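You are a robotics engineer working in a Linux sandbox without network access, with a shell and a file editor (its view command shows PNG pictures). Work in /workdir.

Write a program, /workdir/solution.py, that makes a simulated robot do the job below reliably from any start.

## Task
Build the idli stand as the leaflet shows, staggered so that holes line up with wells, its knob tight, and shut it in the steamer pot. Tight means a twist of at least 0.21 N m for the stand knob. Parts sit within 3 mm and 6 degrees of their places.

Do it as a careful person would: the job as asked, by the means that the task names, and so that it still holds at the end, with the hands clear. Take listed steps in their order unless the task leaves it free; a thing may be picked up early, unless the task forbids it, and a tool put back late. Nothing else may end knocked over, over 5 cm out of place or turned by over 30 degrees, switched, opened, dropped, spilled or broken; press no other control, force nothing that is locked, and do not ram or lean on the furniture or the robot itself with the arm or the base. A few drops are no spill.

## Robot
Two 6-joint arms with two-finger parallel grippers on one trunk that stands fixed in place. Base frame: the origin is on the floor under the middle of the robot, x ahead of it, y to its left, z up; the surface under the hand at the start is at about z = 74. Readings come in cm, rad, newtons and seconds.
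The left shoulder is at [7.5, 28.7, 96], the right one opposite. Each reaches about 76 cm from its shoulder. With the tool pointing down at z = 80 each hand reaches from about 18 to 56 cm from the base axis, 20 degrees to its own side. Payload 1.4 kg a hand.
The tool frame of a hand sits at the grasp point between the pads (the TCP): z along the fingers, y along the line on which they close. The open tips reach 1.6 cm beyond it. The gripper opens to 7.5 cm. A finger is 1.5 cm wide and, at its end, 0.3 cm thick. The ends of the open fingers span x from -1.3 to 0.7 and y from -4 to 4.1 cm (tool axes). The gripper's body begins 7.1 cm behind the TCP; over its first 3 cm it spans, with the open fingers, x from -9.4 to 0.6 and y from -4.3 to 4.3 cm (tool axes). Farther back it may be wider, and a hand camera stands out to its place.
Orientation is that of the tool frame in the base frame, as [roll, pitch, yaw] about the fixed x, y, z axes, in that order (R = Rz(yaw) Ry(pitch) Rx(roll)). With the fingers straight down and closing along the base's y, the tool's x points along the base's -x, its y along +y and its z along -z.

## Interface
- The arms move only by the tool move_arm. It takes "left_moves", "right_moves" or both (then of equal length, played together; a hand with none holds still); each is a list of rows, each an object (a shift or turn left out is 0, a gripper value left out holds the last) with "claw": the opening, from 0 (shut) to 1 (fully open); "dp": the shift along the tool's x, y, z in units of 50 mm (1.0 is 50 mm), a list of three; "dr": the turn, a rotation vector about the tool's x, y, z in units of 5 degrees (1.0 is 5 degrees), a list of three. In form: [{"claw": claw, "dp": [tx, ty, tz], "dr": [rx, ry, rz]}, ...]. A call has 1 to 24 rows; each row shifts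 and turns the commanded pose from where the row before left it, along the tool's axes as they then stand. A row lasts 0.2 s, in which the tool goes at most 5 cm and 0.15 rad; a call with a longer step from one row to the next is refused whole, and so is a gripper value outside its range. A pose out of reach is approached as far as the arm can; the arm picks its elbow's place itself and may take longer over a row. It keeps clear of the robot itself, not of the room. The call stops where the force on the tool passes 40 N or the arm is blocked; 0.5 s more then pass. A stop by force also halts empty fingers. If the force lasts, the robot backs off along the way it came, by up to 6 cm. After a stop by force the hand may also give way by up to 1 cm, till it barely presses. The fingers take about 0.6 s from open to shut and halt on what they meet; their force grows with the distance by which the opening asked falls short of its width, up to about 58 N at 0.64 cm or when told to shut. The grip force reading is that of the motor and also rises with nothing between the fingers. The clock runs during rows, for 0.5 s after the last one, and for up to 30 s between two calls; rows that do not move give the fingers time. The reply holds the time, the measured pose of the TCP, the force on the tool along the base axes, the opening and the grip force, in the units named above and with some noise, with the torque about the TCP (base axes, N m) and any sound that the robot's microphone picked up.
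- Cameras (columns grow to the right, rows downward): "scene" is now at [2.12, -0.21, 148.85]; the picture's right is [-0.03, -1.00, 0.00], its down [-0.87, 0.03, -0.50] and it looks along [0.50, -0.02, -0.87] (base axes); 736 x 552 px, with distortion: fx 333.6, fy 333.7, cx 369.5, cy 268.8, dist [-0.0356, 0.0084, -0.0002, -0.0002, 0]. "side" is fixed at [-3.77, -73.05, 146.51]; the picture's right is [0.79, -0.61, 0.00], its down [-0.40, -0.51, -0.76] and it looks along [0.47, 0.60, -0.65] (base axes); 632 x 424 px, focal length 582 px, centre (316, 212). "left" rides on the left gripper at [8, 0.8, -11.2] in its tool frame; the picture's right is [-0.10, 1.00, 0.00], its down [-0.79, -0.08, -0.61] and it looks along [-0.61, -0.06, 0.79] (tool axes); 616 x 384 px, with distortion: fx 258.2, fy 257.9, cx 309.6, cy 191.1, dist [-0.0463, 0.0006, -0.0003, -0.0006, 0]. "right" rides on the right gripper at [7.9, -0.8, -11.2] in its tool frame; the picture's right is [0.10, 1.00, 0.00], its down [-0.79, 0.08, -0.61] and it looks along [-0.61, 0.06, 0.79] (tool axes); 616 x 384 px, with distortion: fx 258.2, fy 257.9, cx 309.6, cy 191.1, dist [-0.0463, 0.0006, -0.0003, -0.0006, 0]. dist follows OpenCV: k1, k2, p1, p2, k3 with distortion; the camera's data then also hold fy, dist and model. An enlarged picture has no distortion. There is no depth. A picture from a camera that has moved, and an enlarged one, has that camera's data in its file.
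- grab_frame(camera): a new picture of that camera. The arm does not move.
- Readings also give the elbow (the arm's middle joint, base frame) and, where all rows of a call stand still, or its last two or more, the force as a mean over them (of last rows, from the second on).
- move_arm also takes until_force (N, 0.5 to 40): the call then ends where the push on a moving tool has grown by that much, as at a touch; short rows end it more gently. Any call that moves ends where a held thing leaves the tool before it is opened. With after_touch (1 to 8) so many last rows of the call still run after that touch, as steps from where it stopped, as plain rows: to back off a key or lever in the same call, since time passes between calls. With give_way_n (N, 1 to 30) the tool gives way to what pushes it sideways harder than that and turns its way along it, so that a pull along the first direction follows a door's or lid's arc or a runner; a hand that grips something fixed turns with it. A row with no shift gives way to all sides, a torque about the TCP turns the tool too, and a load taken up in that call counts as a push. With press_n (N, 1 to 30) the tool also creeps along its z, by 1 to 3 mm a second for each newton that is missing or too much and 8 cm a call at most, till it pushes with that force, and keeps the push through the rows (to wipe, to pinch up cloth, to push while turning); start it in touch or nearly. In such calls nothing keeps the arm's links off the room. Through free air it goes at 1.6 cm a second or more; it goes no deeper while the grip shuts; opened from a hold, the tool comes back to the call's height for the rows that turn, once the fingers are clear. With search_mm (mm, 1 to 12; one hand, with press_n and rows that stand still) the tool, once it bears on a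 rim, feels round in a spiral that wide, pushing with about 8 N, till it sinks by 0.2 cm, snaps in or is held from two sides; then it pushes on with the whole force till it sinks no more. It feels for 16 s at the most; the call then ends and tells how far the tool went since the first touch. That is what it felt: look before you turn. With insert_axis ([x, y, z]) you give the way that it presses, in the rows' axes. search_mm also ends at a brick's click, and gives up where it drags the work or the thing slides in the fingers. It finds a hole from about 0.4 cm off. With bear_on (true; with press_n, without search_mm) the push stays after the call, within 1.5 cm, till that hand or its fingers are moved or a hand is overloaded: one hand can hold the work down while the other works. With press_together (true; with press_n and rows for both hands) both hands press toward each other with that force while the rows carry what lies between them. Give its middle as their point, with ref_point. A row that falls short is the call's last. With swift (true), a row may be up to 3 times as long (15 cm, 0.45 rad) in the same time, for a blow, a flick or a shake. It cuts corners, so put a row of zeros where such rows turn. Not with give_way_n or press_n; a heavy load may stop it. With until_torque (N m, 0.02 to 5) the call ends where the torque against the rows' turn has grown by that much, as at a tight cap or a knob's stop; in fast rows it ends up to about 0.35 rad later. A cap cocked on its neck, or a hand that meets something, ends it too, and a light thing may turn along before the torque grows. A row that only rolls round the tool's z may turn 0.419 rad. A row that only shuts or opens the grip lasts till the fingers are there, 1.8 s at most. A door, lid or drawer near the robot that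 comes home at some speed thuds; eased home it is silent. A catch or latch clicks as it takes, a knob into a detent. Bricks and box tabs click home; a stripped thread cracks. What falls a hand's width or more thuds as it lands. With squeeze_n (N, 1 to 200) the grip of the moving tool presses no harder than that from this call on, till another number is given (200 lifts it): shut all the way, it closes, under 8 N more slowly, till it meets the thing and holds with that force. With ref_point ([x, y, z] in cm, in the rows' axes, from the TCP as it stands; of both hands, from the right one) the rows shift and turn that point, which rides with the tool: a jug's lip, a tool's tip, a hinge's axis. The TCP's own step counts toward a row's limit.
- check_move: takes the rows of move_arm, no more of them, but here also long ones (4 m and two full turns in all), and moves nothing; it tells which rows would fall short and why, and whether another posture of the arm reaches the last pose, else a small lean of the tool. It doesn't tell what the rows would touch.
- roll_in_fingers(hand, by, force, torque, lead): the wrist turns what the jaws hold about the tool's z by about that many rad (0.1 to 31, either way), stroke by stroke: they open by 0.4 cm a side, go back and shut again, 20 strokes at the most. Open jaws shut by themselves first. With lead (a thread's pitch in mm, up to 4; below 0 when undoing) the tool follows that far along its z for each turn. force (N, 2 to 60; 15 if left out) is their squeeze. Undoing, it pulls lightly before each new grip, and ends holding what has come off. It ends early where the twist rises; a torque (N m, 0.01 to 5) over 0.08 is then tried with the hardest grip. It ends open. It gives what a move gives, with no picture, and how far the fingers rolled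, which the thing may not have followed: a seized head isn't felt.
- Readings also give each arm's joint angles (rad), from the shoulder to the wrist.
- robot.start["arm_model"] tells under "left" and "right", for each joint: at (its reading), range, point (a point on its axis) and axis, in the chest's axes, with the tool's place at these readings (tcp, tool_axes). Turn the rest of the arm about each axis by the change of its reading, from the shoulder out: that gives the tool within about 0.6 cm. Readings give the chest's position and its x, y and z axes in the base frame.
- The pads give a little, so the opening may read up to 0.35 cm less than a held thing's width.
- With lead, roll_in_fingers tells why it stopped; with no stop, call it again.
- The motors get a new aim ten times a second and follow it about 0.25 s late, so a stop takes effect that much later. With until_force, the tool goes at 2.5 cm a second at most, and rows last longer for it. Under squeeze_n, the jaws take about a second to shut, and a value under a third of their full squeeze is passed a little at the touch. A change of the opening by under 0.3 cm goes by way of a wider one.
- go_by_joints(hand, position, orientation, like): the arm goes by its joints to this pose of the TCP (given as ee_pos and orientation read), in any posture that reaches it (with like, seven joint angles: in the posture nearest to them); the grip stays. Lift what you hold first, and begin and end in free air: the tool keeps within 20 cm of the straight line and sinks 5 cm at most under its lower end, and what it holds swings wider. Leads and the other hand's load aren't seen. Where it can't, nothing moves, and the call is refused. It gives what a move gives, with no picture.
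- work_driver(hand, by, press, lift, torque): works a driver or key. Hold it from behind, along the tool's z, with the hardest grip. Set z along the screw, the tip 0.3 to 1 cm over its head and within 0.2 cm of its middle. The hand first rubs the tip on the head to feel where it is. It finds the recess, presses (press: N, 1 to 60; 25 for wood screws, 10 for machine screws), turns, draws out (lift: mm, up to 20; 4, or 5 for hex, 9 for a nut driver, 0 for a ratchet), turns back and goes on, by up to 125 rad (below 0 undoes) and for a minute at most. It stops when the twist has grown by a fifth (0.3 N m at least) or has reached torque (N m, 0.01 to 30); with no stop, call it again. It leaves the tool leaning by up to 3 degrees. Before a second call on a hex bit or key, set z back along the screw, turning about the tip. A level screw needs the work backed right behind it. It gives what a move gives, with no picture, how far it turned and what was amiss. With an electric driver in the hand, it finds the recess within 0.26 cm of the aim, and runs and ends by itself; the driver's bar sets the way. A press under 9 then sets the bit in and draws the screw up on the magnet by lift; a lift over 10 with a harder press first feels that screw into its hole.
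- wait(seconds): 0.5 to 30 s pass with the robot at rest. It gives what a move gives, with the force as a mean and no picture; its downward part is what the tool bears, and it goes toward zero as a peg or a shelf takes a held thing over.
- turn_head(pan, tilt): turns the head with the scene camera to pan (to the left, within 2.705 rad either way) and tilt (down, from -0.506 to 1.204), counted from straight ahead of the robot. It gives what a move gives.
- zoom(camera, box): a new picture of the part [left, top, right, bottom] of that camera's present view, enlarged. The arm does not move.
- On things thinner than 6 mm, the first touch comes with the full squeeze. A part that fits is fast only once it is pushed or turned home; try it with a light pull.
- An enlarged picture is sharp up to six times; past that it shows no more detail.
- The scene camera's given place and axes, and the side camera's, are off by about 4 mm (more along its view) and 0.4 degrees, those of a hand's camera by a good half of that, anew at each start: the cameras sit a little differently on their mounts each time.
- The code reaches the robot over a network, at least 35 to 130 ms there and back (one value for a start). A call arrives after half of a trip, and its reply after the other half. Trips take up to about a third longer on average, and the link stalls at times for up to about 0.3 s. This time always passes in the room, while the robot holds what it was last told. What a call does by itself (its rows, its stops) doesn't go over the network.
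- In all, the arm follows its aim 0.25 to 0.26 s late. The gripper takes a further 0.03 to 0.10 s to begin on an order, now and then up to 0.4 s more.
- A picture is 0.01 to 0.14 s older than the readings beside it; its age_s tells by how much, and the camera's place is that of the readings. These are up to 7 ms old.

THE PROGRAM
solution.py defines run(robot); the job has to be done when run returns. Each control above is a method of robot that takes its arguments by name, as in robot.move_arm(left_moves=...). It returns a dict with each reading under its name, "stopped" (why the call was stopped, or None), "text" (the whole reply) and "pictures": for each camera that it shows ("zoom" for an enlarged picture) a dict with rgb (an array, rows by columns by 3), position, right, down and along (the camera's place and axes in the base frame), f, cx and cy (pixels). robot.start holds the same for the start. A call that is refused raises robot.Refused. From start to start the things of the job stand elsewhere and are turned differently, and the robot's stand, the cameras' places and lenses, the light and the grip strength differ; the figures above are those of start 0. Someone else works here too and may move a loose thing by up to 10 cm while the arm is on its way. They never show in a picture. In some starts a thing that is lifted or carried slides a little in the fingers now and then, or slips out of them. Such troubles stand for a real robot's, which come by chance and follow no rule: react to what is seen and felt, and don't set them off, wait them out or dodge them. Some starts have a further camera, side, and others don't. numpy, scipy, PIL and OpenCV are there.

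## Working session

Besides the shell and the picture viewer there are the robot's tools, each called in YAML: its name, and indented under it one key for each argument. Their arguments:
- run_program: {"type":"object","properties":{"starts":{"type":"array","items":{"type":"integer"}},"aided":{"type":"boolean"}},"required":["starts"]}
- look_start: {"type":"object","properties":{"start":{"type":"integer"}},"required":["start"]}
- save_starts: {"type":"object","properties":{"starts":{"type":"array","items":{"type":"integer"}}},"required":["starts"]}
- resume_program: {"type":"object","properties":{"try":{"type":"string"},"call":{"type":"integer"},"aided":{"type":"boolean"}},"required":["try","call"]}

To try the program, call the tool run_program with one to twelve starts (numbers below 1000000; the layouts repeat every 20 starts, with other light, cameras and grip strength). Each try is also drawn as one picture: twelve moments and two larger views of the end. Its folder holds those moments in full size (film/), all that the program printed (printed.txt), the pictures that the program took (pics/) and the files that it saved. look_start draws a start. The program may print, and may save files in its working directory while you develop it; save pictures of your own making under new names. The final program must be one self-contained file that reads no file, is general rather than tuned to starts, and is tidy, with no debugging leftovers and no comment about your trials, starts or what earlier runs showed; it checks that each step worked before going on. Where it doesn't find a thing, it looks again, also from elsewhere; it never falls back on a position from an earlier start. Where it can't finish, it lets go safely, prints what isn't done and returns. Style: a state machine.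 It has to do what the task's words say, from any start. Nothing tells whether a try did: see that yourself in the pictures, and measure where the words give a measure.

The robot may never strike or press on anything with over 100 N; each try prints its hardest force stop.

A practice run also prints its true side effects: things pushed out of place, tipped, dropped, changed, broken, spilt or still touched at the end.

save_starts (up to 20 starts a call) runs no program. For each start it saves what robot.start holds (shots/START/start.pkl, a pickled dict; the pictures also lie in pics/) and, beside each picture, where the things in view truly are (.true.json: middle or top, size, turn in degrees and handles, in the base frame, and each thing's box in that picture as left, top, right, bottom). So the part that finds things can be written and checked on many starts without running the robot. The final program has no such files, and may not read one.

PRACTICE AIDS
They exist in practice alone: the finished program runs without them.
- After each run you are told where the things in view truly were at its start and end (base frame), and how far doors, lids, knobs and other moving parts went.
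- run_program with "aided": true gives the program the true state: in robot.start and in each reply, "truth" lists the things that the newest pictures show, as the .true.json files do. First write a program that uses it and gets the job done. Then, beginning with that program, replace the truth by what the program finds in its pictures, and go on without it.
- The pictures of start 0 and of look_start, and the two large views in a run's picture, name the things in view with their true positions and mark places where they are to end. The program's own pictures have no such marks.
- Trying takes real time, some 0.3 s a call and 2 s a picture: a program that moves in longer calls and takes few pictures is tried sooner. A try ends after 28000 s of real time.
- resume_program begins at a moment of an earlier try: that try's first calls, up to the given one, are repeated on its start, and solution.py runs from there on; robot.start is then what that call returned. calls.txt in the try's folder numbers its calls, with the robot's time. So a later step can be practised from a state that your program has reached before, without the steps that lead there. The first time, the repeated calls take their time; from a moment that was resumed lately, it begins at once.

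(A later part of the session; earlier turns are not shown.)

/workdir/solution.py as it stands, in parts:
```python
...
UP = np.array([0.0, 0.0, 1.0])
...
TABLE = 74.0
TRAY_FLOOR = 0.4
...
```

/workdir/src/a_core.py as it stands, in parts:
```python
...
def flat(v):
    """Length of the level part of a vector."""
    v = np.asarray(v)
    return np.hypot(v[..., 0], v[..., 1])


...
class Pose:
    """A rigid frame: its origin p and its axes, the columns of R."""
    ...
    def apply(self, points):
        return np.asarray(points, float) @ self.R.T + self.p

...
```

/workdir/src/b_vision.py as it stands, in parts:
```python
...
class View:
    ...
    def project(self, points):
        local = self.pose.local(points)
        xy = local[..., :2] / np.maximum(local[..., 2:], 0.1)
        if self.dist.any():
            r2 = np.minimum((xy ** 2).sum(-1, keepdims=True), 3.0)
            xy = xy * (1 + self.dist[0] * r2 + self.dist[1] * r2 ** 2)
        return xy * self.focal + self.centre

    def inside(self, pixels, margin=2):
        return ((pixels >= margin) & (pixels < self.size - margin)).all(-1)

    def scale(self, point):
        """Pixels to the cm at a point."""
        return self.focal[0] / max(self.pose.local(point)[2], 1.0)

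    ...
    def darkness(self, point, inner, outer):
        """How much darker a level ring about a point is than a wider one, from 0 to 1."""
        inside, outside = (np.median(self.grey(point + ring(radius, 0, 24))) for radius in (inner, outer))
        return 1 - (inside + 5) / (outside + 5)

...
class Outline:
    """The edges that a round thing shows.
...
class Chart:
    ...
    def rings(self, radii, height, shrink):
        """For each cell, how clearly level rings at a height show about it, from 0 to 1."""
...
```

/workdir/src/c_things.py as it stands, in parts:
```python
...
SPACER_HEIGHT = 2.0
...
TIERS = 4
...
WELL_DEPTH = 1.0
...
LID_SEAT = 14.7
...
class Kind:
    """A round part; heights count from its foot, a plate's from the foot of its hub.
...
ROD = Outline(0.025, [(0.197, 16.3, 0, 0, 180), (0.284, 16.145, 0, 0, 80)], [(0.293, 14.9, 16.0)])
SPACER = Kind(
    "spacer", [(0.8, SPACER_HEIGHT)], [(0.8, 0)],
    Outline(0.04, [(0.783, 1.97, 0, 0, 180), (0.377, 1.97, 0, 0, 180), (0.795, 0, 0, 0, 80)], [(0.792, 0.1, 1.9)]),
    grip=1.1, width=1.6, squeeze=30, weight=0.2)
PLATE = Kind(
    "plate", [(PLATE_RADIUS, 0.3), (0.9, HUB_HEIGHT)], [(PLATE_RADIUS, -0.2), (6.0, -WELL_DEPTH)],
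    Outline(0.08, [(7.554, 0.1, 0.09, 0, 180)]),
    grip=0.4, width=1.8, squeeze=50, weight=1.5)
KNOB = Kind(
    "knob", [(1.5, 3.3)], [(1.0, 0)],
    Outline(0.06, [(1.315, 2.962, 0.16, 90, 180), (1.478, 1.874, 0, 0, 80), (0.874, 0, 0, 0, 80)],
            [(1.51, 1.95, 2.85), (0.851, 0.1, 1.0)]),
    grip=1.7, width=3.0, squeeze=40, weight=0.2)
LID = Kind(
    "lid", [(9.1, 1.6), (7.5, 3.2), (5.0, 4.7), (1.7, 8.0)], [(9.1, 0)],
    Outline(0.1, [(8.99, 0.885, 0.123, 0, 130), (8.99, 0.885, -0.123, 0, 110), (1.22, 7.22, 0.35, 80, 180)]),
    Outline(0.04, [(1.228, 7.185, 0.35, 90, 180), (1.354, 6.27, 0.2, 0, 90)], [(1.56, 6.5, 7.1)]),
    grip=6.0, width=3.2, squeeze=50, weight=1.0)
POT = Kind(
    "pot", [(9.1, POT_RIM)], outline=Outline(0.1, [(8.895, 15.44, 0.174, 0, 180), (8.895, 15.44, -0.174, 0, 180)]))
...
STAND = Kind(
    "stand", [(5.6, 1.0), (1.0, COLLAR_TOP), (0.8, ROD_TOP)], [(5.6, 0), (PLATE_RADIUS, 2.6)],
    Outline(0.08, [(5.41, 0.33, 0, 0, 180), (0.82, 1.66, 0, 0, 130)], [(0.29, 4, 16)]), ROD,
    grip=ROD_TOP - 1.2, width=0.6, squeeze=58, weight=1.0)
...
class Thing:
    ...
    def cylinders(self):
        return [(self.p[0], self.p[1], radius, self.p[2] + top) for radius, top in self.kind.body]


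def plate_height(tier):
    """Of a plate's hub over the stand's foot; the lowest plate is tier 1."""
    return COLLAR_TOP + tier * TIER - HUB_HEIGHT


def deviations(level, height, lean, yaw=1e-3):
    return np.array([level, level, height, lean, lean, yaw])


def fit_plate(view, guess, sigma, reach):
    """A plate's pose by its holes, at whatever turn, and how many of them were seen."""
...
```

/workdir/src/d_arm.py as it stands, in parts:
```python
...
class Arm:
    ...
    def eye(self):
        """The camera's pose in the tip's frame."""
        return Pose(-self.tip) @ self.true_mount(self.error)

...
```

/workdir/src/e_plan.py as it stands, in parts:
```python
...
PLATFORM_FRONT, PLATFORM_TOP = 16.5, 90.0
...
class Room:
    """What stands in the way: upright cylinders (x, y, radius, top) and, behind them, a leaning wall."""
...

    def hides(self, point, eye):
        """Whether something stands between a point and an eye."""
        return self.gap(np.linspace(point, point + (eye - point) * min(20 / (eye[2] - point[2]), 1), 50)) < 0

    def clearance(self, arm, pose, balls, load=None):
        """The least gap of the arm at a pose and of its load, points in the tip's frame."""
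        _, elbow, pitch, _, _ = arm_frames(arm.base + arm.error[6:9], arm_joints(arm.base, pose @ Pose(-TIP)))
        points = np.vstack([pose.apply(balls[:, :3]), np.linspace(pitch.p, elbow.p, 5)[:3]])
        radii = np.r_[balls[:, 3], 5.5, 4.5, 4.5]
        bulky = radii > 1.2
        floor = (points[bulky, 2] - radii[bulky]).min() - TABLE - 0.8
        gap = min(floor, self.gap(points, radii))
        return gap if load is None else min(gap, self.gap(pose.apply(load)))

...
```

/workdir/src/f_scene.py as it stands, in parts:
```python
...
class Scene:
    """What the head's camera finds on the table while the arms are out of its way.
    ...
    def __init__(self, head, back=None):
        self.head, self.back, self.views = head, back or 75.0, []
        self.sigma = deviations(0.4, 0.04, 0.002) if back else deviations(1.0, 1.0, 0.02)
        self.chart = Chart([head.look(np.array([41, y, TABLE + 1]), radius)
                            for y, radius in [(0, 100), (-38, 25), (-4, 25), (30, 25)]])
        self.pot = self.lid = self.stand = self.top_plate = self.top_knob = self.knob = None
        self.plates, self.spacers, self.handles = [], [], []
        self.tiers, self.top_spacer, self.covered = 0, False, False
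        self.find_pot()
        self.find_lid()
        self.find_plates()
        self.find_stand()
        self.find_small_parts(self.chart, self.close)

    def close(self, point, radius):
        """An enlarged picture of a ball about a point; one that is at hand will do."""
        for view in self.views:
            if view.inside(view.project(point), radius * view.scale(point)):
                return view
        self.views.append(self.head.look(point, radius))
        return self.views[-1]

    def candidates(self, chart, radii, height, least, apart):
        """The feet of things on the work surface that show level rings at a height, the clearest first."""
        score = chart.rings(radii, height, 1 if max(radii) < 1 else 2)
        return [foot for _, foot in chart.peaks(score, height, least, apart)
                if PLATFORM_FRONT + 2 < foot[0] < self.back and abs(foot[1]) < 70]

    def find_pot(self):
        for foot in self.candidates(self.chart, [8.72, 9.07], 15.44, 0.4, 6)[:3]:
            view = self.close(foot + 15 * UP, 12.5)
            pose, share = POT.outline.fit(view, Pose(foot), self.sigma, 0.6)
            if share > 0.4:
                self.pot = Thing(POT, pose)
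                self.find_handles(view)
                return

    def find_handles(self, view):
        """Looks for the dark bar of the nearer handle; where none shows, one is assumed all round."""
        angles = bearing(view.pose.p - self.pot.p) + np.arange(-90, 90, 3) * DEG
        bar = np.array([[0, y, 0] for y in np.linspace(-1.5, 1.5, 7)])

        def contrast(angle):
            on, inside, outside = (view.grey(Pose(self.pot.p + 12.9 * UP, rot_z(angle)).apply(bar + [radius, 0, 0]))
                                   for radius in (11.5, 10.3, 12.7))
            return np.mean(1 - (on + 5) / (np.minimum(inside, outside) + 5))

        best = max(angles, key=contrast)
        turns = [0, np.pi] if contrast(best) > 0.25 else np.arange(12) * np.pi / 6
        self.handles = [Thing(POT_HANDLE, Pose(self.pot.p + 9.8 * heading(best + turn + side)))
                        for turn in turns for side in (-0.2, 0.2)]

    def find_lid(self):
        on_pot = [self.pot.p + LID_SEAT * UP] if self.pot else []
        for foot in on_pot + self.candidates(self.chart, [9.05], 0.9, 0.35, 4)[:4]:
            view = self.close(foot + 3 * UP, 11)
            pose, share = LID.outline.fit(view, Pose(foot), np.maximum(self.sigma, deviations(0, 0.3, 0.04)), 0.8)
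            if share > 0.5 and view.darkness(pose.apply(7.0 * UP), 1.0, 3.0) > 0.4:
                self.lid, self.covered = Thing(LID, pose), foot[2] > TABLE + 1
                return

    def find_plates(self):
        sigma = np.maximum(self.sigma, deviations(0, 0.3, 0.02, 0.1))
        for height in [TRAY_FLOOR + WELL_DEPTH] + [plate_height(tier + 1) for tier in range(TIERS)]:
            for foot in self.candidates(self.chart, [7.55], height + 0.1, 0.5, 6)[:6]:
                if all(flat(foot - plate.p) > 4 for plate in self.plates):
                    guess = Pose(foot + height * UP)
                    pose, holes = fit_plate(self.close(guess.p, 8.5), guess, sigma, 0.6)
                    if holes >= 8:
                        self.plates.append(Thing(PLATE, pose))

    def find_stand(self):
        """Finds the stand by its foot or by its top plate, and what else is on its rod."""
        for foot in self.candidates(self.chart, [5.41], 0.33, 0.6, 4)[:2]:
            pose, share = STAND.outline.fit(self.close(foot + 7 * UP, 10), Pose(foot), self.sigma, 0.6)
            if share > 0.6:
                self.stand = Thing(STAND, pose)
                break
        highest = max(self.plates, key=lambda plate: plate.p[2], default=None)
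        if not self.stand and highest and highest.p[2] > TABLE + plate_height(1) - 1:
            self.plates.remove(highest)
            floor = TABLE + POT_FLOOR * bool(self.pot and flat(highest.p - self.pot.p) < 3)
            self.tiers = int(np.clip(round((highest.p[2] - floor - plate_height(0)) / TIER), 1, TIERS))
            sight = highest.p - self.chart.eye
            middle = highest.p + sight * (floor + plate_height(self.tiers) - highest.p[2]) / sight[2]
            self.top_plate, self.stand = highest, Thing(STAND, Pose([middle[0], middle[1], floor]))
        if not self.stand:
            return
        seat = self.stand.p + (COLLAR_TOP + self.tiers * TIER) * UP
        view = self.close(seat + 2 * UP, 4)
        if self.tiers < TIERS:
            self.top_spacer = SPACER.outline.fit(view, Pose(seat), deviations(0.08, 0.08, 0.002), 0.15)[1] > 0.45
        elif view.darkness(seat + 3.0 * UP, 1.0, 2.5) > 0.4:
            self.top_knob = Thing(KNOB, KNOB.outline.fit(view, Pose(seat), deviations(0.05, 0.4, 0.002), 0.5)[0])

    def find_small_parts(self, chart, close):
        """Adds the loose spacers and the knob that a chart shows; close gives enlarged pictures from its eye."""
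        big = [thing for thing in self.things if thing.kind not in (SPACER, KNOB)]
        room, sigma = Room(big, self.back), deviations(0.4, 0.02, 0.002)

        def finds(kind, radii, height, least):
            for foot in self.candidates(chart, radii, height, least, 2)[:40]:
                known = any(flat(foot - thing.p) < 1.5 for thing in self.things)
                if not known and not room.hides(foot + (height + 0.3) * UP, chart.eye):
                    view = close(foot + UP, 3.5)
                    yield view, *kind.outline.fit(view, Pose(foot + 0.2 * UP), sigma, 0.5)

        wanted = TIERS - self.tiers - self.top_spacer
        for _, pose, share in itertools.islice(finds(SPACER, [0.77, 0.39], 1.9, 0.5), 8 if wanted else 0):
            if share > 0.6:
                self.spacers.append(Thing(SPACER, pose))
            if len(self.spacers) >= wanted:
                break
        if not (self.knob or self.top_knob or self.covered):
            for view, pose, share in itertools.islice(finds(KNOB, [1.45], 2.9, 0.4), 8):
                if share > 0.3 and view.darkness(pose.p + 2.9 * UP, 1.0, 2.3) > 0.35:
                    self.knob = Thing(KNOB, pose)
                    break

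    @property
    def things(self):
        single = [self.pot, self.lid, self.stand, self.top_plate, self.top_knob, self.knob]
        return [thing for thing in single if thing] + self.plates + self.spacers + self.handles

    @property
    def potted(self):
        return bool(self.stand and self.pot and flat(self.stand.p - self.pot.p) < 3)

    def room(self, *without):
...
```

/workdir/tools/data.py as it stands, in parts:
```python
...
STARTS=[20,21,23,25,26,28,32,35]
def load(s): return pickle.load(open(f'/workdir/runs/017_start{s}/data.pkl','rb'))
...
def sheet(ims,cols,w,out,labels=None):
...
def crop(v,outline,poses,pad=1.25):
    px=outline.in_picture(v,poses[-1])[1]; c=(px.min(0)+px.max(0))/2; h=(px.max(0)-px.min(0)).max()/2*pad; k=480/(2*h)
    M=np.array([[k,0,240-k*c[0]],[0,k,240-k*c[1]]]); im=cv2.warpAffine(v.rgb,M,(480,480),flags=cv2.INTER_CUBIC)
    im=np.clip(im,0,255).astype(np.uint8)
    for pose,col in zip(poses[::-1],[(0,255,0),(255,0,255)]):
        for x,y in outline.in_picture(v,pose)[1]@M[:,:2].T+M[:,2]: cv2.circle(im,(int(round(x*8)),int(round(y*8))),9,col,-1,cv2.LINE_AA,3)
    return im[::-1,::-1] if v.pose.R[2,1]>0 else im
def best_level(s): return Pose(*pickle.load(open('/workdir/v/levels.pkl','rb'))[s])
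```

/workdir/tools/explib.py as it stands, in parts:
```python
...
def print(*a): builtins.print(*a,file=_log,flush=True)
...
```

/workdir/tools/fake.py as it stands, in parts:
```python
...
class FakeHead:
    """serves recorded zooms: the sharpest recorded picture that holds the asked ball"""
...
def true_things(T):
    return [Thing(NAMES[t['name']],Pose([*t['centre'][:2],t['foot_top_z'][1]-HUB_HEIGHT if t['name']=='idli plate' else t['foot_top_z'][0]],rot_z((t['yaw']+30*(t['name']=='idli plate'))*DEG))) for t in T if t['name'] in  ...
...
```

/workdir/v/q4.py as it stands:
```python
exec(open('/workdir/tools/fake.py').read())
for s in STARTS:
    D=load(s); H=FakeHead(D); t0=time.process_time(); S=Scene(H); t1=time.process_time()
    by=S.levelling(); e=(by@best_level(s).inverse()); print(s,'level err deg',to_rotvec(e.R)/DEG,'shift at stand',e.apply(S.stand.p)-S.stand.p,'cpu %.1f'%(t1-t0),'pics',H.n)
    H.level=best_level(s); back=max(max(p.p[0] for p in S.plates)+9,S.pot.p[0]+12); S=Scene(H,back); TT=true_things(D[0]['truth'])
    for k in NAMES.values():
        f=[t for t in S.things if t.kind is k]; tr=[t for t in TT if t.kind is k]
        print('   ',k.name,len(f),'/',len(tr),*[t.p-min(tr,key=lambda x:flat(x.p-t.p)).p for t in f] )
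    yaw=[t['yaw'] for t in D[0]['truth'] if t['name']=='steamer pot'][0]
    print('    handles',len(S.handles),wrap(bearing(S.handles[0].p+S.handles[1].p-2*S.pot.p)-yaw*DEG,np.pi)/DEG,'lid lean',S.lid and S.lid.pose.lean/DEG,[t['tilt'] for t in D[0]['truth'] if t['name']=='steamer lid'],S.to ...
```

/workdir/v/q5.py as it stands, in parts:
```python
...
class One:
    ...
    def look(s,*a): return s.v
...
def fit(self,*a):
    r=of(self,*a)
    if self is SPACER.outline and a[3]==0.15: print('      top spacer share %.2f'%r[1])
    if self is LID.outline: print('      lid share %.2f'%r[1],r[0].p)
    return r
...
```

```bash
cd /workdir; python3 - <<'E'
p='/workdir/src/e_plan.py'; s=open(p).read()
i=s.index('    def hides('); j=s.index('    def clearance(')
s=s[:i]+'''    def hides(self, point, eye):
        """Whether something stands between a point and an eye."""
        sight = np.linspace(point, point + (eye - point) * min(20 / (eye[2] - point[2]), 1), 50)[:, None]
        return ((flat(sight[..., :2] - self.cylinders[:, :2]) < self.cylinders[:, 2])
                & (sight[..., 2] < self.cylinders[:, 3])).any()

'''+s[j:]
open(p,'w').write(s)
p='/workdir/src/f_scene.py'; s=open(p).read()
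i=s.index('        self.find_pot()'); j=s.index('    def find_handles(')
s=s[:i]+'''        self.find_pot()
        self.find_plates()
        self.find_stand()
        self.find_lid()
        self.find_small_parts(self.chart, self.close)

    def close(self, point, radius):
        """An enlarged picture of a ball about a point; one that is at hand will do."""
        for view in self.views:
            if view.inside(view.project(point), radius * view.scale(point)):
                return view
        self.views.append(self.head.look(point, radius))
        return self.views[-1]

    def candidates(self, chart, radii, heights, least):
        """The middles of level rings that show at any of the heights, the clearest first.

        Those that are hidden by a thing that has been found, or stand where it does, are passed over.
        """
        shrink, apart = (1, 2) if max(radii) < 1 else (2, 2 + max(radii) / 3)
        peaks = [(score, foot + height * UP) for height in heights
                 for score, foot in chart.peaks(chart.rings(radii, height, shrink), height, least, apart)
                 if PLATFORM_FRONT < foot[0] < self.back and abs(foot[1]) < 70]
        for _, middle in sorted(peaks, key=lambda peak: -peak[0])[:60]:
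            others = [thing for thing in self.things if max(radii) < 2 or thing.kind is not POT or middle[2] < TABLE + 12]
            if not Room(others, self.back).hides(middle + 0.1 * UP, chart.eye) and all(
                    flat(middle - thing.p) > max(thing.kind.radius - 2, 1.5) for thing in others):
                yield middle

    def find_pot(self):
        for middle in itertools.islice(self.candidates(self.chart, [8.72, 9.07], [15.44], 0.3), 3):
            view = self.close(middle, 12.5)
            pose, share = POT.outline.fit(view, Pose(middle - 15.44 * UP), self.sigma, 0.6)
            print("pot",share,middle)
            if share > 0.4:
                self.pot = Thing(POT, pose)
                self.find_handles(view)
                return

'''+s[j:]
i=s.index('    def find_lid('); j=s.index('        highest = max(')
s=s[:i]+'''    def find_lid(self):
        on_pot = [self.pot.p + (LID_SEAT + 0.9) * UP] if self.pot and not self.potted else []
        sigma = np.maximum(self.sigma, deviations(0, 0.3, 0.04))
        for middle in itertools.chain(on_pot, itertools.islice(self.candidates(self.chart, [9.05], [0.9], 0.35), 4)):
            view = self.close(middle + 2 * UP, 11)
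            pose, share = LID.outline.fit(view, Pose(middle - 0.9 * UP), sigma, 0.8)
            if share > 0.5 and view.darkness(pose.apply(7.0 * UP), 1.0, 3.0) > 0.4:
                self.lid, self.covered = Thing(LID, pose), middle[2] > TABLE + LID_SEAT
                return

    def find_plates(self):
        heights = np.r_[TRAY_FLOOR + WELL_DEPTH, plate_height(np.arange(TIERS) + 1)] + 0.1
        for middle in itertools.islice(self.candidates(self.chart, [7.55], heights, 0.5), 8):
            pose, holes = fit_plate(self.close(middle, 8.5), Pose(middle - 0.1 * UP), deviations(1, 1, 0.03, 0.1), 0.6)
            if holes >= 9:
                self.plates.append(Thing(PLATE, pose))

    def find_stand(self):
        """Finds the stand by its foot or by its top plate, and what else is on its rod."""
        for middle in itertools.islice(self.candidates(self.chart, [5.41], [0.33], 0.6), 2):
            pose, share = STAND.outline.fit(self.close(middle + 7 * UP, 10), Pose(middle - 0.33 * UP), self.sigma, 0.6)
            if share > 0.6:
                self.stand = Thing(STAND, pose)
                break
'''+s[j:]
s=s.replace("self.top_spacer = SPACER.outline.fit(view, Pose(seat), deviations(0.08, 0.08, 0.002), 0.15)[1] > 0.45","self.top_spacer = THREADED_SPACER.fit(view, Pose(seat), deviations(0.08, 0.03, 0.002), 0.15)[1] > 0.5")
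i=s.index('        big = [thing'); j=s.index('    @property\n    def things')
s=s[:i]+'''        def fits(kind, radii, height, least):
            for middle in itertools.islice(self.candidates(chart, radii, [height], least), 8):
                view = close(middle, 3.5)
                yield view, *kind.outline.fit(view, Pose(middle + (0.2 - height) * UP), deviations(0.4, 0.02, 0.002), 0.5)

        if self.covered:
            return
        wanted = TIERS - self.tiers - self.top_spacer - len(self.spacers)
        spacers = (Thing(SPACER, pose) for _, pose, share in fits(SPACER, [0.77, 0.39], 1.9, 0.5) if share > 0.6)
        for spacer in itertools.islice(spacers, max(wanted, 0)):
            self.spacers.append(spacer)
        if not (self.knob or self.top_knob):
            self.knob = next((Thing(KNOB, pose) for view, pose, share in fits(KNOB, [1.45], 2.9, 0.4)
                              if share > 0.3 and view.darkness(pose.p + 2.9 * UP, 1.0, 2.3) > 0.35), None)

'''+s[j:]
open(p,'w').write(s)
p='/workdir/src/c_things.py'; s=open(p).read()
s=s.replace('SPACER = Kind(','THREADED_SPACER = Outline(0.04, [(0.783, 1.97, 0, 0, 150)], [(0.792, 0.3, 1.9)])\nSPACER = Kind(',1)
open(p,'w').write(s)
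E
sed -i 's/if self is SPACER.outline and a\[3\]==0.15/if self is THREADED_SPACER/; /cProfile/d' v/q5.py
python3 v/q5.py | cut -c1-320
```

```text
pot 0.19166666666666668 [41.41 -4.15 89.44]
      top spacer share 0.43
spacer76 on stand [45.87 -3.7  74.04] tiers 0 top None spacer False knob None pot None lid None False 0 None 0
      rod [-0.09  0.02  0.01] 0.8148148148148148
pot 0.22083333333333333 [41.41 -3.99 89.44]
pot 0.1875 [38.71 -6.05 89.44]
      top spacer share 0.00
plate78 on stand [46.02 -3.64 74.  ] tiers 1 top (array([45.99, -3.64, 77.66]), np.float64(36.536265647235915)) spacer False knob None pot None lid None False 0 None 0
      rod [-0.13 -0.   -0.  ] 0.6481481481481481
pot 0.2375 [41.72 -3.83 89.44]
pot 0.17916666666666667 [38.71 -6.21 89.44]
      top spacer share 0.80
spacer79 on stand [46.49 -4.01 74.  ] tiers 1 top (array([46.45, -4.  , 77.66]), np.float64(36.48822282557306)) spacer True knob None pot None lid None False 0 None 0
      rod [-0.15  0.06  0.  ] 0.8333333333333334
pot 0.2125 [39.34 -5.89 89.44]
      top spacer share 0.00
plate81 on stand [46.47 -4.02 74.  ] tiers 2 top (array([46.44, -4.02, 80.94]), np.float64(-22.866944608253316)) spacer False knob None pot None lid None False 0 None 0
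      rod [-0.12  0.07 -0.01] 0.9444444444444444
pot 0.19583333333333333 [39.34 -5.89 89.44]
      top spacer share 0.85
spacer82 on stand [46.47 -4.02 74.  ] tiers 2 top (array([46.44, -4.02, 80.95]), np.float64(-22.87145901606313)) spacer True knob None pot None lid None False 0 None 0
      rod [-0.12  0.08 -0.01] 0.9444444444444444
pot 0.25833333333333336 [41.41 -5.26 89.44]
pot 0.2375 [41.57 -2.09 89.44]
      top spacer share 0.00
plate84 on stand [46.48 -3.99 74.  ] tiers 3 top (array([46.43, -3.99, 84.28]), np.float64(38.47198997359194)) spacer False knob None pot None lid None False 0 None 0
      rod [-0.14  0.06 -0.01] 0.8703703703703703
pot 0.24166666666666667 [41.41 -5.26 89.44]
pot 0.25 [41.57 -2.09 89.44]
      top spacer share 0.82
spacer86 on stand [46.48 -3.99 74.  ] tiers 3 top (array([46.44, -3.99, 84.26]), np.float64(38.45614193480492)) spacer True knob None pot None lid None False 0 None 0
      rod [-0.14  0.05 -0.01] 0.8888888888888888
pot 0.2708333333333333 [43.15 -4.62 89.44]
plate88 on stand [46.36 -3.97 74.  ] tiers 4 top (array([46.31, -3.97, 87.57]), np.float64(-21.67810324928209)) spacer False knob None pot None lid None False 0 None 0
      rod [-0.02  0.03 -0.01] 0.8888888888888888
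pot 0.85 [ 48.23 -21.13  89.44]
in pot stand [ 48.9  -20.95  74.4 ] tiers 4 top (array([ 48.83, -20.92,  87.99]), np.float64(-27.48602384395036)) spacer False knob [ 48.83 -20.97  89.16] pot [ 48.04 -21.1   74.21] lid None False 0 None 4
pot 0.36666666666666664 [ 48.39 -21.6   89.44]
end stand None tiers 0 top None spacer False knob None pot None lid None False 0 [ 62.   -27.66  74.2 ] 0
[[19.7, -9.4, 75.0], [48.8, -19.2, 75.0], [53.1, -15.5, 75.0], [29.2, -16.3, 75.0], [44.7, -37.0, 81.8], [28.2, -50.5, 77.8]]
```

```bash
cd /workdir; python3 - <<'E'
p='/workdir/src/f_scene.py'; s=open(p).read()
s=s.replace('''            print("pot",share,middle)
            if share > 0.4:
''','''            self.lid = self.lid_at(middle + (LID_SEAT + 0.9 - 15.44) * UP)
            self.covered = self.lid is not None
            if share > 0.45 or self.covered:
''')
i=s.index('    def find_lid('); j=s.index('    def find_plates(')
s=s[:i]+'''    def lid_at(self, middle):
        view = self.close(middle + 2 * UP, 11)
        pose, share = LID.outline.fit(view, Pose(middle - 0.9 * UP), np.maximum(self.sigma, deviations(0, 0.3, 0.04)), 0.8)
        return Thing(LID, pose) if share > 0.5 and view.darkness(pose.apply(7.0 * UP), 1.0, 3.0) > 0.4 else None

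    def find_lid(self):
        for middle in itertools.islice(self.candidates(self.chart, [9.05], [0.9], 0.35), 4):
            self.lid = self.lid_at(middle)
            if self.lid:
                return

'''+s[j:]
s=s.replace('''        self.find_plates()
        self.find_stand()
        self.find_lid()
''','''        self.find_plates()
        self.find_stand()
        if not self.covered:
            self.find_lid()
''')
s=s.replace("self.top_spacer = THREADED_SPACER.fit(view, Pose(seat), deviations(0.08, 0.03, 0.002), 0.15)[1] > 0.5","""sleeve, bare = (outline.fit(view, Pose(seat), deviations(0.05, 0.03, 0.002), 0.1)[1]
                            for outline in (THREADED_SPACER, BARE_SEAT))
            print('      sleeve %.2f bare %.2f'%(sleeve,bare))
            self.top_spacer = sleeve > bare""")
s=s.replace('''        if self.covered:
            return
''','')
open(p,'w').write(s)
p='/workdir/src/c_things.py'; s=open(p).read()
s=s.replace('SPACER = Kind(','BARE_SEAT = Outline(0.04, [(0.377, 0, 0, 0, 100)], [(0.293, 0.2, 1.9)])\nSPACER = Kind(',1)
open(p,'w').write(s)
E
sed -i "/THREADED_SPACER/d; /ROD.fit/d; /if S.stand and not S.top_knob/d; /LID.outline/d" v/q5.py
python3 v/q5.py | cut -c1-320;  python3 v/q4.py | grep -v "plate\|stand 1\|pot 1"
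```

```text
      sleeve 0.47 bare 0.00
spacer76 on stand [45.87 -3.7  74.04] tiers 0 top None spacer True knob None pot None lid None False 0 None 0
      sleeve 0.00 bare 0.84
plate78 on stand [46.02 -3.64 74.  ] tiers 1 top (array([45.99, -3.64, 77.66]), np.float64(36.536265647235915)) spacer False knob None pot None lid None False 0 None 0
      sleeve 0.80 bare 0.24
spacer79 on stand [46.49 -4.01 74.  ] tiers 1 top (array([46.45, -4.  , 77.66]), np.float64(36.48822282557306)) spacer True knob None pot None lid None False 0 None 0
      sleeve 0.00 bare 0.71
plate81 on stand [46.47 -4.02 74.  ] tiers 2 top (array([46.44, -4.02, 80.94]), np.float64(-22.866944608253316)) spacer False knob None pot None lid None False 0 None 0
      sleeve 0.82 bare 0.39
spacer82 on stand [46.47 -4.02 74.  ] tiers 2 top (array([46.44, -4.02, 80.95]), np.float64(-22.87145901606313)) spacer True knob None pot None lid None False 0 None 0
      sleeve 0.00 bare 0.79
plate84 on stand [46.48 -3.99 74.  ] tiers 3 top (array([46.43, -3.99, 84.28]), np.float64(38.47198997359194)) spacer False knob None pot None lid None False 0 None 0
      sleeve 0.80 bare 0.37
spacer86 on stand [46.48 -3.99 74.  ] tiers 3 top (array([46.44, -3.99, 84.26]), np.float64(38.45614193480492)) spacer True knob None pot None lid None False 0 None 0
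plate88 on stand [46.36 -3.97 74.  ] tiers 4 top (array([46.31, -3.97, 87.57]), np.float64(-21.67810324928209)) spacer False knob None pot None lid None False 0 None 0
in pot stand [ 48.9  -20.95  74.4 ] tiers 4 top (array([ 48.83, -20.92,  87.99]), np.float64(-27.48602384395036)) spacer False knob [ 48.83 -20.97  89.16] pot [ 48.04 -21.1   74.21] lid None False 0 None 4
end stand None tiers 0 top None spacer False knob None pot [ 48.32 -21.55  74.15] lid (array([ 47.77, -21.15,  89.33]), array([2.23, 0.16])) True 0 None 24
[[19.7, -9.4, 75.0], [48.8, -19.2, 75.0], [53.1, -15.5, 75.0], [29.2, -16.3, 75.0], [44.7, -37.0, 81.8], [28.2, -50.5, 77.8]]
      sleeve 0.13 bare 0.79
20 level err deg [ 0.11 -0.12 -0.15] shift at stand [ 0.84 -0.32 -0.04] cpu 2.6 pics 22
      sleeve 0.17 bare 0.79
    spacer 4 / 4 [-0.1   0.06  0.2 ] [-0.27  0.04  0.2 ] [-0.04  0.01  0.19] [-0.02  0.03  0.2 ]
    knob 1 / 1 [ 0.06 -0.03 -0.2 ]
    lid 1 / 1 [-0.06  0.03  0.04]
    handles 4 0.12651586585983346 lid lean 0.25218735835605677 [0] False False
      sleeve 0.17 bare 0.79
21 level err deg [ 0.1  -0.09 -0.19] shift at stand [-0.08 -0.26 -0.05] cpu 2.2 pics 22
      sleeve 0.00 bare 0.79
    spacer 4 / 4 [-0.05  0.03  0.19] [-0.12  0.12  0.2 ] [-0.1   0.08  0.2 ] [-0.07  0.04  0.19]
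    knob 1 / 1 [-0.04  0.13  0.19]
    lid 1 / 1 [-0.03  0.02  0.  ]
    handles 4 -1.914798147901516 lid lean 0.24271020181570205 [0] False False
      sleeve 0.00 bare 0.76
23 level err deg [ 0.13 -0.21 -0.06] shift at stand [-0.09  0.3  -0.06] cpu 2.3 pics 23
      sleeve 0.13 bare 0.74
    spacer 3 / 4 [-0.09  0.11  0.2 ] [-0.27 -0.06  0.19] [-0.08  0.06  0.2 ]
    knob 1 / 1 [-0.15 -0.    0.2 ]
    lid 1 / 1 [-0.27  0.31  0.92]
    handles 4 -1.059367020989779 lid lean 4.479754825533049 [4] False False
      sleeve 0.17 bare 0.58
25 level err deg [ 0.11 -0.11  0.34] shift at stand [-0.52  0.33 -0.02] cpu 2.3 pics 22
      sleeve 0.20 bare 0.58
    spacer 3 / 4 [-0.14 -0.01  0.2 ] [-0.04  0.04  0.2 ] [-0.12  0.06  0.19]
    knob 1 / 1 [-0.14  0.07  0.2 ]
    lid 1 / 1 [-0.05  0.04  0.07]
    handles 4 -0.2615285338736806 lid lean 0.2856754959239459 [0] False False
      sleeve 0.00 bare 0.71
26 level err deg [ 0.11 -0.11 -0.06] shift at stand [ 0.31  0.02 -0.05] cpu 2.1 pics 22
      sleeve 0.00 bare 0.71
    spacer 4 / 4 [ 0.03 -0.01 -0.2 ] [-0.27  0.08  0.19] [ 0.1  -0.08 -0.21] [-0.12  0.02  0.2 ]
    knob 1 / 1 [-0.14  0.08  0.21]
    lid 1 / 1 [-0.03  0.01  0.05]
    handles 4 -1.8266938452155275 lid lean 0.23227090582524346 [0] False False
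      sleeve 0.13 bare 0.66
28 level err deg [ 0.18 -0.12  0.03] shift at stand [ 0.31  0.03 -0.08] cpu 2.2 pics 22
      sleeve 0.15 bare 0.71
    spacer 4 / 4 [-0.16  0.06  0.19] [ 0.11 -0.11 -0.2 ] [0.01 0.05 0.2 ] [0.02 0.05 0.19]
    knob 1 / 1 [-0.1  -0.03  0.2 ]
    lid 1 / 1 [-0.04  0.04  0.05]
    handles 4 2.3244358458628818 lid lean 0.3204756732100022 [0] False False
      sleeve 0.00 bare 0.71
32 level err deg [ 0.13 -0.1  -0.08] shift at stand [ 0.32  0.07 -0.07] cpu 2.3 pics 24
      sleeve 0.00 bare 0.76
    spacer 2 / 4 [-0.22 -0.01  0.2 ] [-0.12  0.03  0.2 ]
    knob 1 / 1 [-0.13 -0.    0.2 ]
    lid 1 / 1 [-0.28  0.21  0.97]
    handles 4 0.4019528493516157 lid lean 4.532483544734695 [4] False False
      sleeve 0.00 bare 0.68
35 level err deg [ 0.08 -0.04 -0.02] shift at stand [-0.09 -0.04 -0.04] cpu 1.9 pics 26
      sleeve 0.13 bare 0.71
    spacer 3 / 4 [-0.18  0.09  0.2 ] [-0.21  0.05  0.2 ] [-0.08  0.08  0.2 ]
    knob 1 / 1 [-0.13  0.06  0.2 ]
    lid 1 / 1 [-0.07  0.04  0.05]
    handles 4 -1.946683651748293 lid lean 0.3022166769716451 [0] False False
```

```bash
cd /workdir; sed -i "/print('      sleeve/d" src/f_scene.py; cat > v/q6.py <<'E'
exec(open('/workdir/tools/fake.py').read())
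of=Outline.fit; ims=[]; lab=[]
def fit(self,v,*a):
    r=of(self,v,*a)
    if self in(SPACER.outline,KNOB.outline):
        n='spacer' if self is SPACER.outline else 'knob'
        true=min(flat(t.p-r[0].p) for t in TT if t.kind.name==n)<0.6
        dk=v.darkness(r[0].p+2.9*UP,1.0,2.3)
        print('   ',n,true,r[0].p,'share %.2f scale %.0f dark %.2f'%(r[1],v.scale(r[0].p),dk))
        if (true and r[1]<0.7 and n=='spacer') or (not true and r[1]>0.4): ims.append(crop(v,self,[r[0]],2.5)); lab.append('%d %s %s %.2f'%(s,n,true,r[1]))
    return r
Outline.fit=fit
for s in STARTS:
    D=load(s); TT=true_things(D[0]['truth']); print(s,[t.p for t in TT if t.kind is SPACER]); S=Scene(FakeHead(D,best_level(s)),max(t.p[0] for t in TT if t.kind is POT)+12)
sheet(ims,6,280,'v/t.png',lab)
E
python3 v/q6.py
```

```text
20 [array([34.5, -3.1, 74. ]), array([ 26.4, -21.1,  74. ]), array([61.2, -7.6, 74. ]), array([30.4,  2.4, 74. ])]
    spacer True [ 26.3  -21.04  74.2 ] share 0.62 scale 23 dark -0.03
    spacer True [60.93 -7.56 74.2 ] share 0.84 scale 19 dark -0.06
    spacer True [34.46 -3.09 74.19] share 0.89 scale 11 dark -0.01
    spacer True [30.38  2.43 74.2 ] share 0.71 scale 12 dark -0.11
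    knob True [ 35.46 -17.03  74.2 ] share 0.55 scale 21 dark 0.58
21 [array([ 23.2, -13.9,  74. ]), array([36.5, -9. , 74. ]), array([ 29.3, -15.1,  74. ]), array([ 27.2, -40.1,  74. ])]
    spacer True [ 23.15 -13.87  74.19] share 0.80 scale 12 dark -0.07
    spacer True [ 27.08 -39.98  74.2 ] share 0.74 scale 24 dark -0.06
    spacer True [36.4  -8.92 74.2 ] share 0.88 scale 11 dark -0.11
    spacer True [ 29.23 -15.06  74.19] share 0.72 scale 12 dark -0.18
    knob True [ 21.16 -30.87  74.19] share 0.50 scale 25 dark 0.46
23 [array([ 37.6, -10.6,  74. ]), array([ 36.1, -22.2,  74. ]), array([60. ,  2.3, 74. ]), array([ 43.7, -25.4,  74. ])]
    spacer True [ 36.01 -22.09  74.2 ] share 0.80 scale 11 dark -0.10
    spacer True [59.73  2.24 74.19] share 0.86 scale 19 dark 0.04
    spacer True [ 37.52 -10.54  74.2 ] share 0.84 scale 11 dark 0.07
    spacer False [ 35.95 -10.19  74.2 ] share 0.31 scale 11 dark 0.12
    knob True [37.05  3.9  74.2 ] share 0.45 scale 22 dark 0.44
25 [array([26. , -0.1, 74. ]), array([31. , -3.5, 74. ]), array([37.1,  0.1, 74. ]), array([45.8, -5.5, 74. ])]
    spacer True [36.96  0.09 74.2 ] share 0.87 scale 11 dark 0.05
    spacer True [25.96 -0.06 74.2 ] share 0.83 scale 12 dark -0.04
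    spacer True [30.88 -3.44 74.19] share 0.82 scale 11 dark -0.13
    spacer True [45.62 -5.48 74.2 ] share 0.60 scale 23 dark -0.06
    spacer False [43.92 -5.39 74.2 ] share 0.30 scale 24 dark 0.12
    knob True [50.16 -7.63 74.2 ] share 0.59 scale 23 dark 0.49
26 [array([ 32.9, -33.4,  74.4]), array([ 35.7, -23.8,  74.4]), array([36.4, -6. , 74. ]), array([ 61.4, -18.6,  74. ])]
    spacer True [ 35.73 -23.81  74.2 ] share 0.75 scale 23 dark -0.10
    spacer True [ 61.13 -18.52  74.19] share 0.83 scale 20 dark -0.01
    spacer True [ 33.   -33.48  74.19] share 0.79 scale 11 dark -0.02
    spacer True [36.28 -5.98 74.2 ] share 0.66 scale 23 dark -0.06
    knob True [ 32.66 -13.02  74.21] share 0.53 scale 24 dark 0.54
28 [array([19.8, -8.4, 74. ]), array([ 23.1, -14.1,  74. ]), array([49.9, -9.9, 74. ]), array([ 24.9, -30.8,  74.4])]
    spacer True [49.74 -9.84 74.19] share 0.78 scale 24 dark 0.04
    spacer True [ 25.01 -30.91  74.2 ] share 0.93 scale 12 dark -0.03
    spacer True [ 23.11 -14.05  74.2 ] share 0.83 scale 12 dark -0.02
    spacer True [19.82 -8.35 74.19] share 0.88 scale 12 dark 0.02
    knob True [27.5  -1.63 74.2 ] share 0.39 scale 30 dark 0.48
32 [array([ 33.7, -20.6,  74. ]), array([26.2,  5.7, 74. ]), array([26.4, -5.9, 74. ]), array([54.3,  2.3, 74. ])]
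    spacer True [54.08  2.29 74.2 ] share 0.96 scale 10 dark -0.06
    spacer True [26.28 -5.87 74.2 ] share 0.73 scale 26 dark -0.10
    spacer True [26.14  5.66 74.2 ] share 0.54 scale 26 dark 0.01
    spacer False [52.7   2.21 74.2 ] share 0.43 scale 10 dark 0.11
    knob True [26.27  1.7  74.2 ] share 0.47 scale 26 dark 0.40
35 [array([19.7, -9.4, 74. ]), array([ 48.8, -19.2,  74. ]), array([ 53.1, -15.5,  74. ]), array([ 29.2, -16.3,  74. ])]
    spacer True [ 48.62 -19.11  74.2 ] share 0.69 scale 24 dark -0.06
    spacer True [ 52.89 -15.45  74.2 ] share 0.82 scale 24 dark -0.09
    spacer True [ 29.12 -16.22  74.2 ] share 0.69 scale 29 dark -0.07
    spacer True [19.66 -9.4  74.19] share 0.59 scale 31 dark 0.01
    spacer False [ 23.52 -15.37  74.2 ] share 0.39 scale 30 dark 0.10
    knob True [ 22.67 -15.54  74.2 ] share 0.47 scale 30 dark 0.48
```

View /workdir/v/t.png

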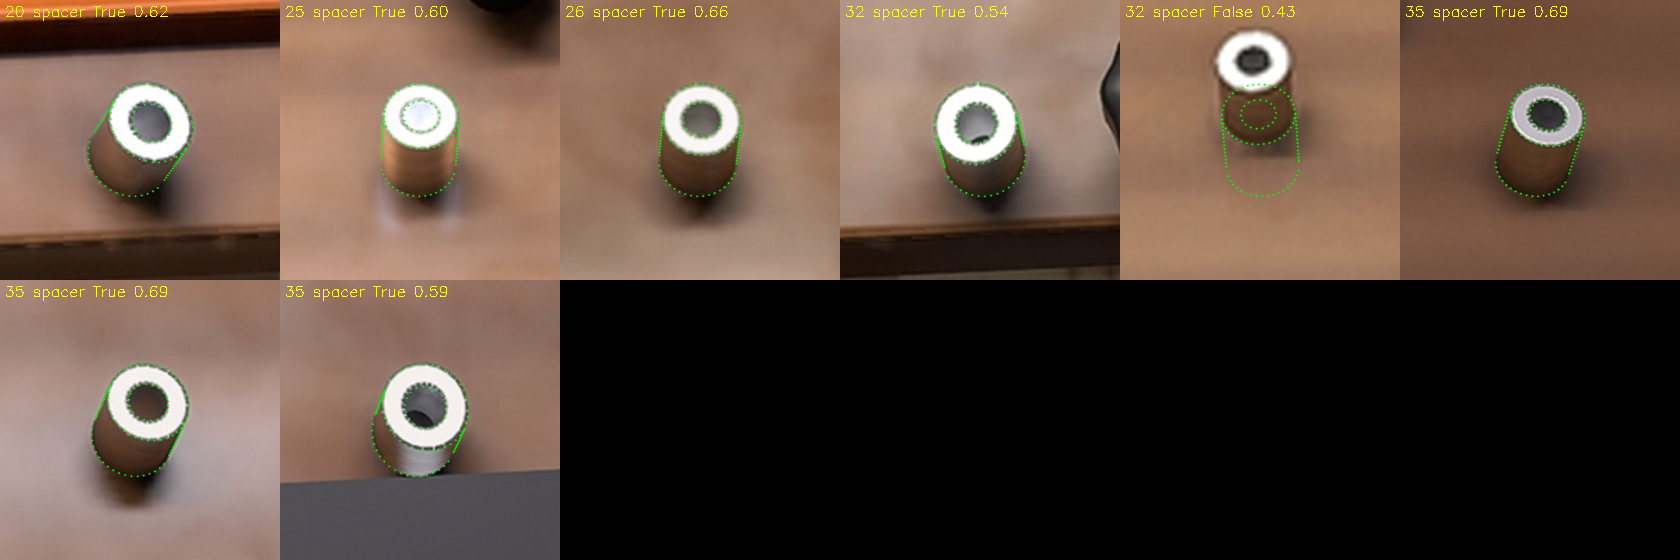

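```bash
cd /workdir; python3 - <<'E'
p='/workdir/src/c_things.py'; s=open(p).read()
s=s.replace('''    "spacer", [(0.8, SPACER_HEIGHT)], [(0.8, 0)],
''','''    "spacer", [(0.8, SPACER_HEIGHT)], [(0.8, 0)],
    Outline(0.04, [(0.785, 1.97, 0, 0, 180), (0.385, 1.97, 0, 0, 180)]),
''')
open(p,'w').write(s)
p='/workdir/src/f_scene.py'; s=open(p).read()
s=s.replace("view.darkness(pose.p + 2.9 * UP, 1.0, 2.3) > 0.35","view.darkness(pose.p + 2.9 * UP, 1.15, 2.8) > 0.3")
open(p,'w').write(s)
E
sed -i 's/dk=v.darkness(r\[0\].p+2.9\*UP,1.0,2.3)/dk=v.darkness(r[0].p+2.9*UP,1.15,2.8)/' v/q6.py; python3 v/q6.py | awk '{printf "%s", $0; printf "\n"}' | sed 's/\[.*\] share//' | paste -sd' ' | sed 's/  */ /g' | fold -w 220
cat > v/q7.py <<'E'
exec(open('/workdir/tools/fake.py').read())
d=pickle.load(open('shots/0/start.pkl','rb')); print(d.keys()); print(d['text'][:600])
print(open(glob.glob('shots/0/pics/*scene*.true.json')[0]).read()[:600])
E
python3 v/q7.py; ls shots/0 shots/0/pics; grep -h '!' runs/01[0-6]*/log.txt | cut -c1-300 | sort | uniq | head -20
```

```text
20 [array([34.5, -3.1, 74. ]), array([ 26.4, -21.1, 74. ]), array([61.2, -7.6, 74. ]), array([30.4, 2.4, 74. ])] spacer True 0.58 scale 23 dark 0.08 spacer True 0.82 scale 19 dark -0.07 spacer True 0.98 scale 11 dark 0.0
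2 spacer True 0.72 scale 12 dark -0.11 spacer False 0.50 scale 12 dark 0.22 spacer False 0.40 scale 21 dark 0.36 knob True 0.55 scale 21 dark 0.65 21 [array([ 23.2, -13.9, 74. ]), array([36.5, -9. , 74. ]), array([ 29.3,
 -15.1, 74. ]), array([ 27.2, -40.1, 74. ])] spacer True 0.98 scale 12 dark 0.02 spacer True 0.78 scale 24 dark 0.02 spacer True 1.00 scale 11 dark -0.06 spacer True 0.82 scale 12 dark -0.19 knob True 0.50 scale 25 dark 
0.59 23 [array([ 37.6, -10.6, 74. ]), array([ 36.1, -22.2, 74. ]), array([60. , 2.3, 74. ]), array([ 43.7, -25.4, 74. ])] spacer True 0.98 scale 11 dark -0.09 spacer True 0.90 scale 19 dark 0.03 spacer True 0.93 scale 11
 dark 0.05 spacer False 0.50 scale 11 dark -0.16 knob True 0.45 scale 22 dark 0.57 25 [array([26. , -0.1, 74. ]), array([31. , -3.5, 74. ]), array([37.1, 0.1, 74. ]), array([45.8, -5.5, 74. ])] spacer True 0.97 scale 11 
dark 0.03 spacer True 1.00 scale 12 dark 0.03 spacer True 0.90 scale 11 dark -0.15 spacer True 0.50 scale 23 dark -0.01 spacer False 0.53 scale 24 dark 0.06 knob True 0.59 scale 23 dark 0.56 26 [array([ 32.9, -33.4, 74.4
]), array([ 35.7, -23.8, 74.4]), array([36.4, -6. , 74. ]), array([ 61.4, -18.6, 74. ])] spacer True 0.82 scale 23 dark -0.04 spacer True 0.85 scale 20 dark -0.04 spacer True 0.93 scale 11 dark -0.02 spacer True 0.73 sca
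le 23 dark 0.01 knob True 0.53 scale 24 dark 0.65 28 [array([19.8, -8.4, 74. ]), array([ 23.1, -14.1, 74. ]), array([49.9, -9.9, 74. ]), array([ 24.9, -30.8, 74.4])] spacer True 0.78 scale 24 dark 0.03 spacer True 1.00 s
cale 12 dark 0.06 spacer True 1.00 scale 12 dark 0.23 spacer True 0.97 scale 12 dark 0.04 knob True 0.39 scale 30 dark 0.61 32 [array([ 33.7, -20.6, 74. ]), array([26.2, 5.7, 74. ]), array([26.4, -5.9, 74. ]), array([54.
3, 2.3, 74. ])] spacer True 1.00 scale 10 dark -0.06 spacer True 0.53 scale 26 dark 0.09 spacer True 0.43 scale 26 dark -0.02 spacer False 0.43 scale 10 dark 0.17 knob True 0.47 scale 26 dark 0.56 35 [array([19.7, -9.4, 
74. ]), array([ 48.8, -19.2, 74. ]), array([ 53.1, -15.5, 74. ]), array([ 29.2, -16.3, 74. ])] spacer True 0.60 scale 24 dark -0.04 spacer True 0.75 scale 24 dark -0.05 spacer True 0.63 scale 29 dark 0.07 spacer True 0.6
0 scale 31 dark 0.04 spacer False 0.40 scale 30 dark 0.34 knob True 0.47 scale 30 dark 0.62
dict_keys(['stopped', 'text', 'time', 'left_ee_pos', 'left_orientation', 'left_force', 'left_wrist_torque', 'left_gripper_width', 'left_finger_force', 'left_joint angles', 'left_elbow', 'right_ee_pos', 'right_orientation', 'right_force', 'right_wrist_torque', 'right_gripper_width', 'right_finger_force', 'right_joint angles', 'right_elbow', 'chest position', 'chest axes', 'head pan, tilt', 'pictures', 'arm_model'])
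time: 0.0
left_ee_pos: [25.89, 8.47, 98.83]
left_orientation: [-3.135, -0.002, 3.138]
left_force: [0.0, 1.2, -0.4]
left_wrist_torque: [-0.02, 0.0, -0.01]
left_gripper_width: 7.47
left_finger_force: 0.1
left_joint angles: [0.723, 0.199, 0.0, 1.574, 1.365, 1.566, 0.719]
left_elbow: [11.5, 25.21, 121.98]
right_ee_pos: [28.45, -17.51, 99.76]
right_orientation: [3.138, 0.002, 3.141]
right_force: [0.7, -0.4, -0.8]
right_wrist_torque: [0.0, 0.03, 0.01]
right_gripper_width: 7.5
right_finger_force: 0.1
right_joint angles: [0.433, 0.089, 0.0, 1.662, 1.388, 1.567, 0.433]
right_elbow: [10.15, -28.32, 122.
{"time_s": 0.0, "things": [{"name": "idli stand", "centre": [50.1, -3.8, 82.1], "size": [11.2, 11.2, 16.3], "yaw": 79.0, "tilt": 0, "foot_top_z": [74.0, 90.3], "box": [357, 211, 400, 270]}, {"name": "spacer sleeve", "centre": [34.5, -3.1, 75.0], "size": [1.6, 1.6, 2.0], "yaw": -71.0, "tilt": 0, "foot_top_z": [74.0, 76.0], "box": [375, 299, 382, 308]}, {"name": "idli plate", "centre": [36.7, 36.1, 75.5], "size": [15.3, 15.3, 2.3], "yaw": -89.0, "tilt": 0, "foot_top_z": [74.4, 76.7], "box": [184, 270, 248, 329]}, {"name": "spacer sleeve", "centre": [26.4, -21.1, 75.0], "size": [1.6, 1.6, 2.0], "
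shots/0:
pics
start.pkl

shots/0/pics:
000_left.json
000_left.png
000_left.true.json
000_right.json
000_right.png
000_right.true.json
000_scene.json
000_scene.png
000_scene.true.json
000_side.json
000_side.png
000_side.true.json
```

```bash
cd /workdir; sed -i 's/Outline(0.04, \[(0.785, 1.97, 0, 0, 180), (0.385, 1.97, 0, 0, 180)\]),/Outline(0.08, [(0.8, 1.97, 0, 0, 180)]),/' src/c_things.py
sed -i 's/dk=v.darkness(r\[0\].p+2.9\*UP,1.15,2.8)/dk=v.darkness(r[0].p+2.9*UP,1.15,2.8) if n=="knob" else v.darkness(r[0].p+1.97*UP,1.1,0.6)/' v/q6.py
sed -i 's/wanted = TIERS - self.tiers/wanted = 4+TIERS - self.tiers/' src/f_scene.py;  python3 v/q6.py | grep -v array | sed 's/\[.*\] share//; s/scale//; s/dark//' | sort | paste -sd'|' | sed 's/  */ /g; s/spacer//g' | fold -w 220; sed -i 's/wanted = 4+TIERS/wanted = TIERS/' src/f_scene.py
```

```text
 knob False 0.53 24 0.64| knob True 0.39 30 0.61| knob True 0.45 22 0.57| knob True 0.47 26 0.56| knob True 0.47 30 0.62| knob True 0.50 25 0.59| knob True 0.55 21 0.65| knob True 0.59 23 0.56|  False 0.00 12 -0.62|  Fal
se 0.45 10 -0.64|  False 0.50 24 -1.55|  False 0.55 25 0.21|  False 0.55 29 -1.20|  False 0.55 30 0.28|  False 0.60 11 -1.23|  False 0.60 12 -0.88|  False 0.60 21 0.45|  False 0.60 23 -0.50|  False 0.65 23 0.54|  False 0
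.65 24 -0.74|  False 0.70 30 -2.17|  True 0.00 23 0.49|  True 0.00 26 0.53|  True 0.55 12 0.26|  True 0.55 23 0.46|  True 0.60 26 0.44|  True 0.65 12 0.23|  True 0.65 23 0.42|  True 0.65 24 0.55|  True 0.65 31 0.51|  Tru
e 0.70 11 0.27|  True 0.70 23 0.52|  True 0.70 24 0.48|  True 0.75 24 0.55|  True 0.85 11 0.40|  True 0.85 12 0.50|  True 0.85 24 0.51|  True 0.85 29 0.43|  True 0.90 11 0.41|  True 0.90 12 0.48|  True 0.90 19 0.55|  Tru
e 0.95 11 0.34|  True 0.95 11 0.56|  True 0.95 11 0.65|  True 0.95 12 0.44|  True 0.95 12 0.44|  True 1.00 10 0.54|  True 1.00 11 0.51|  True 1.00 12 0.57|  True 1.00 19 0.53|  True 1.00 20 0.49
```

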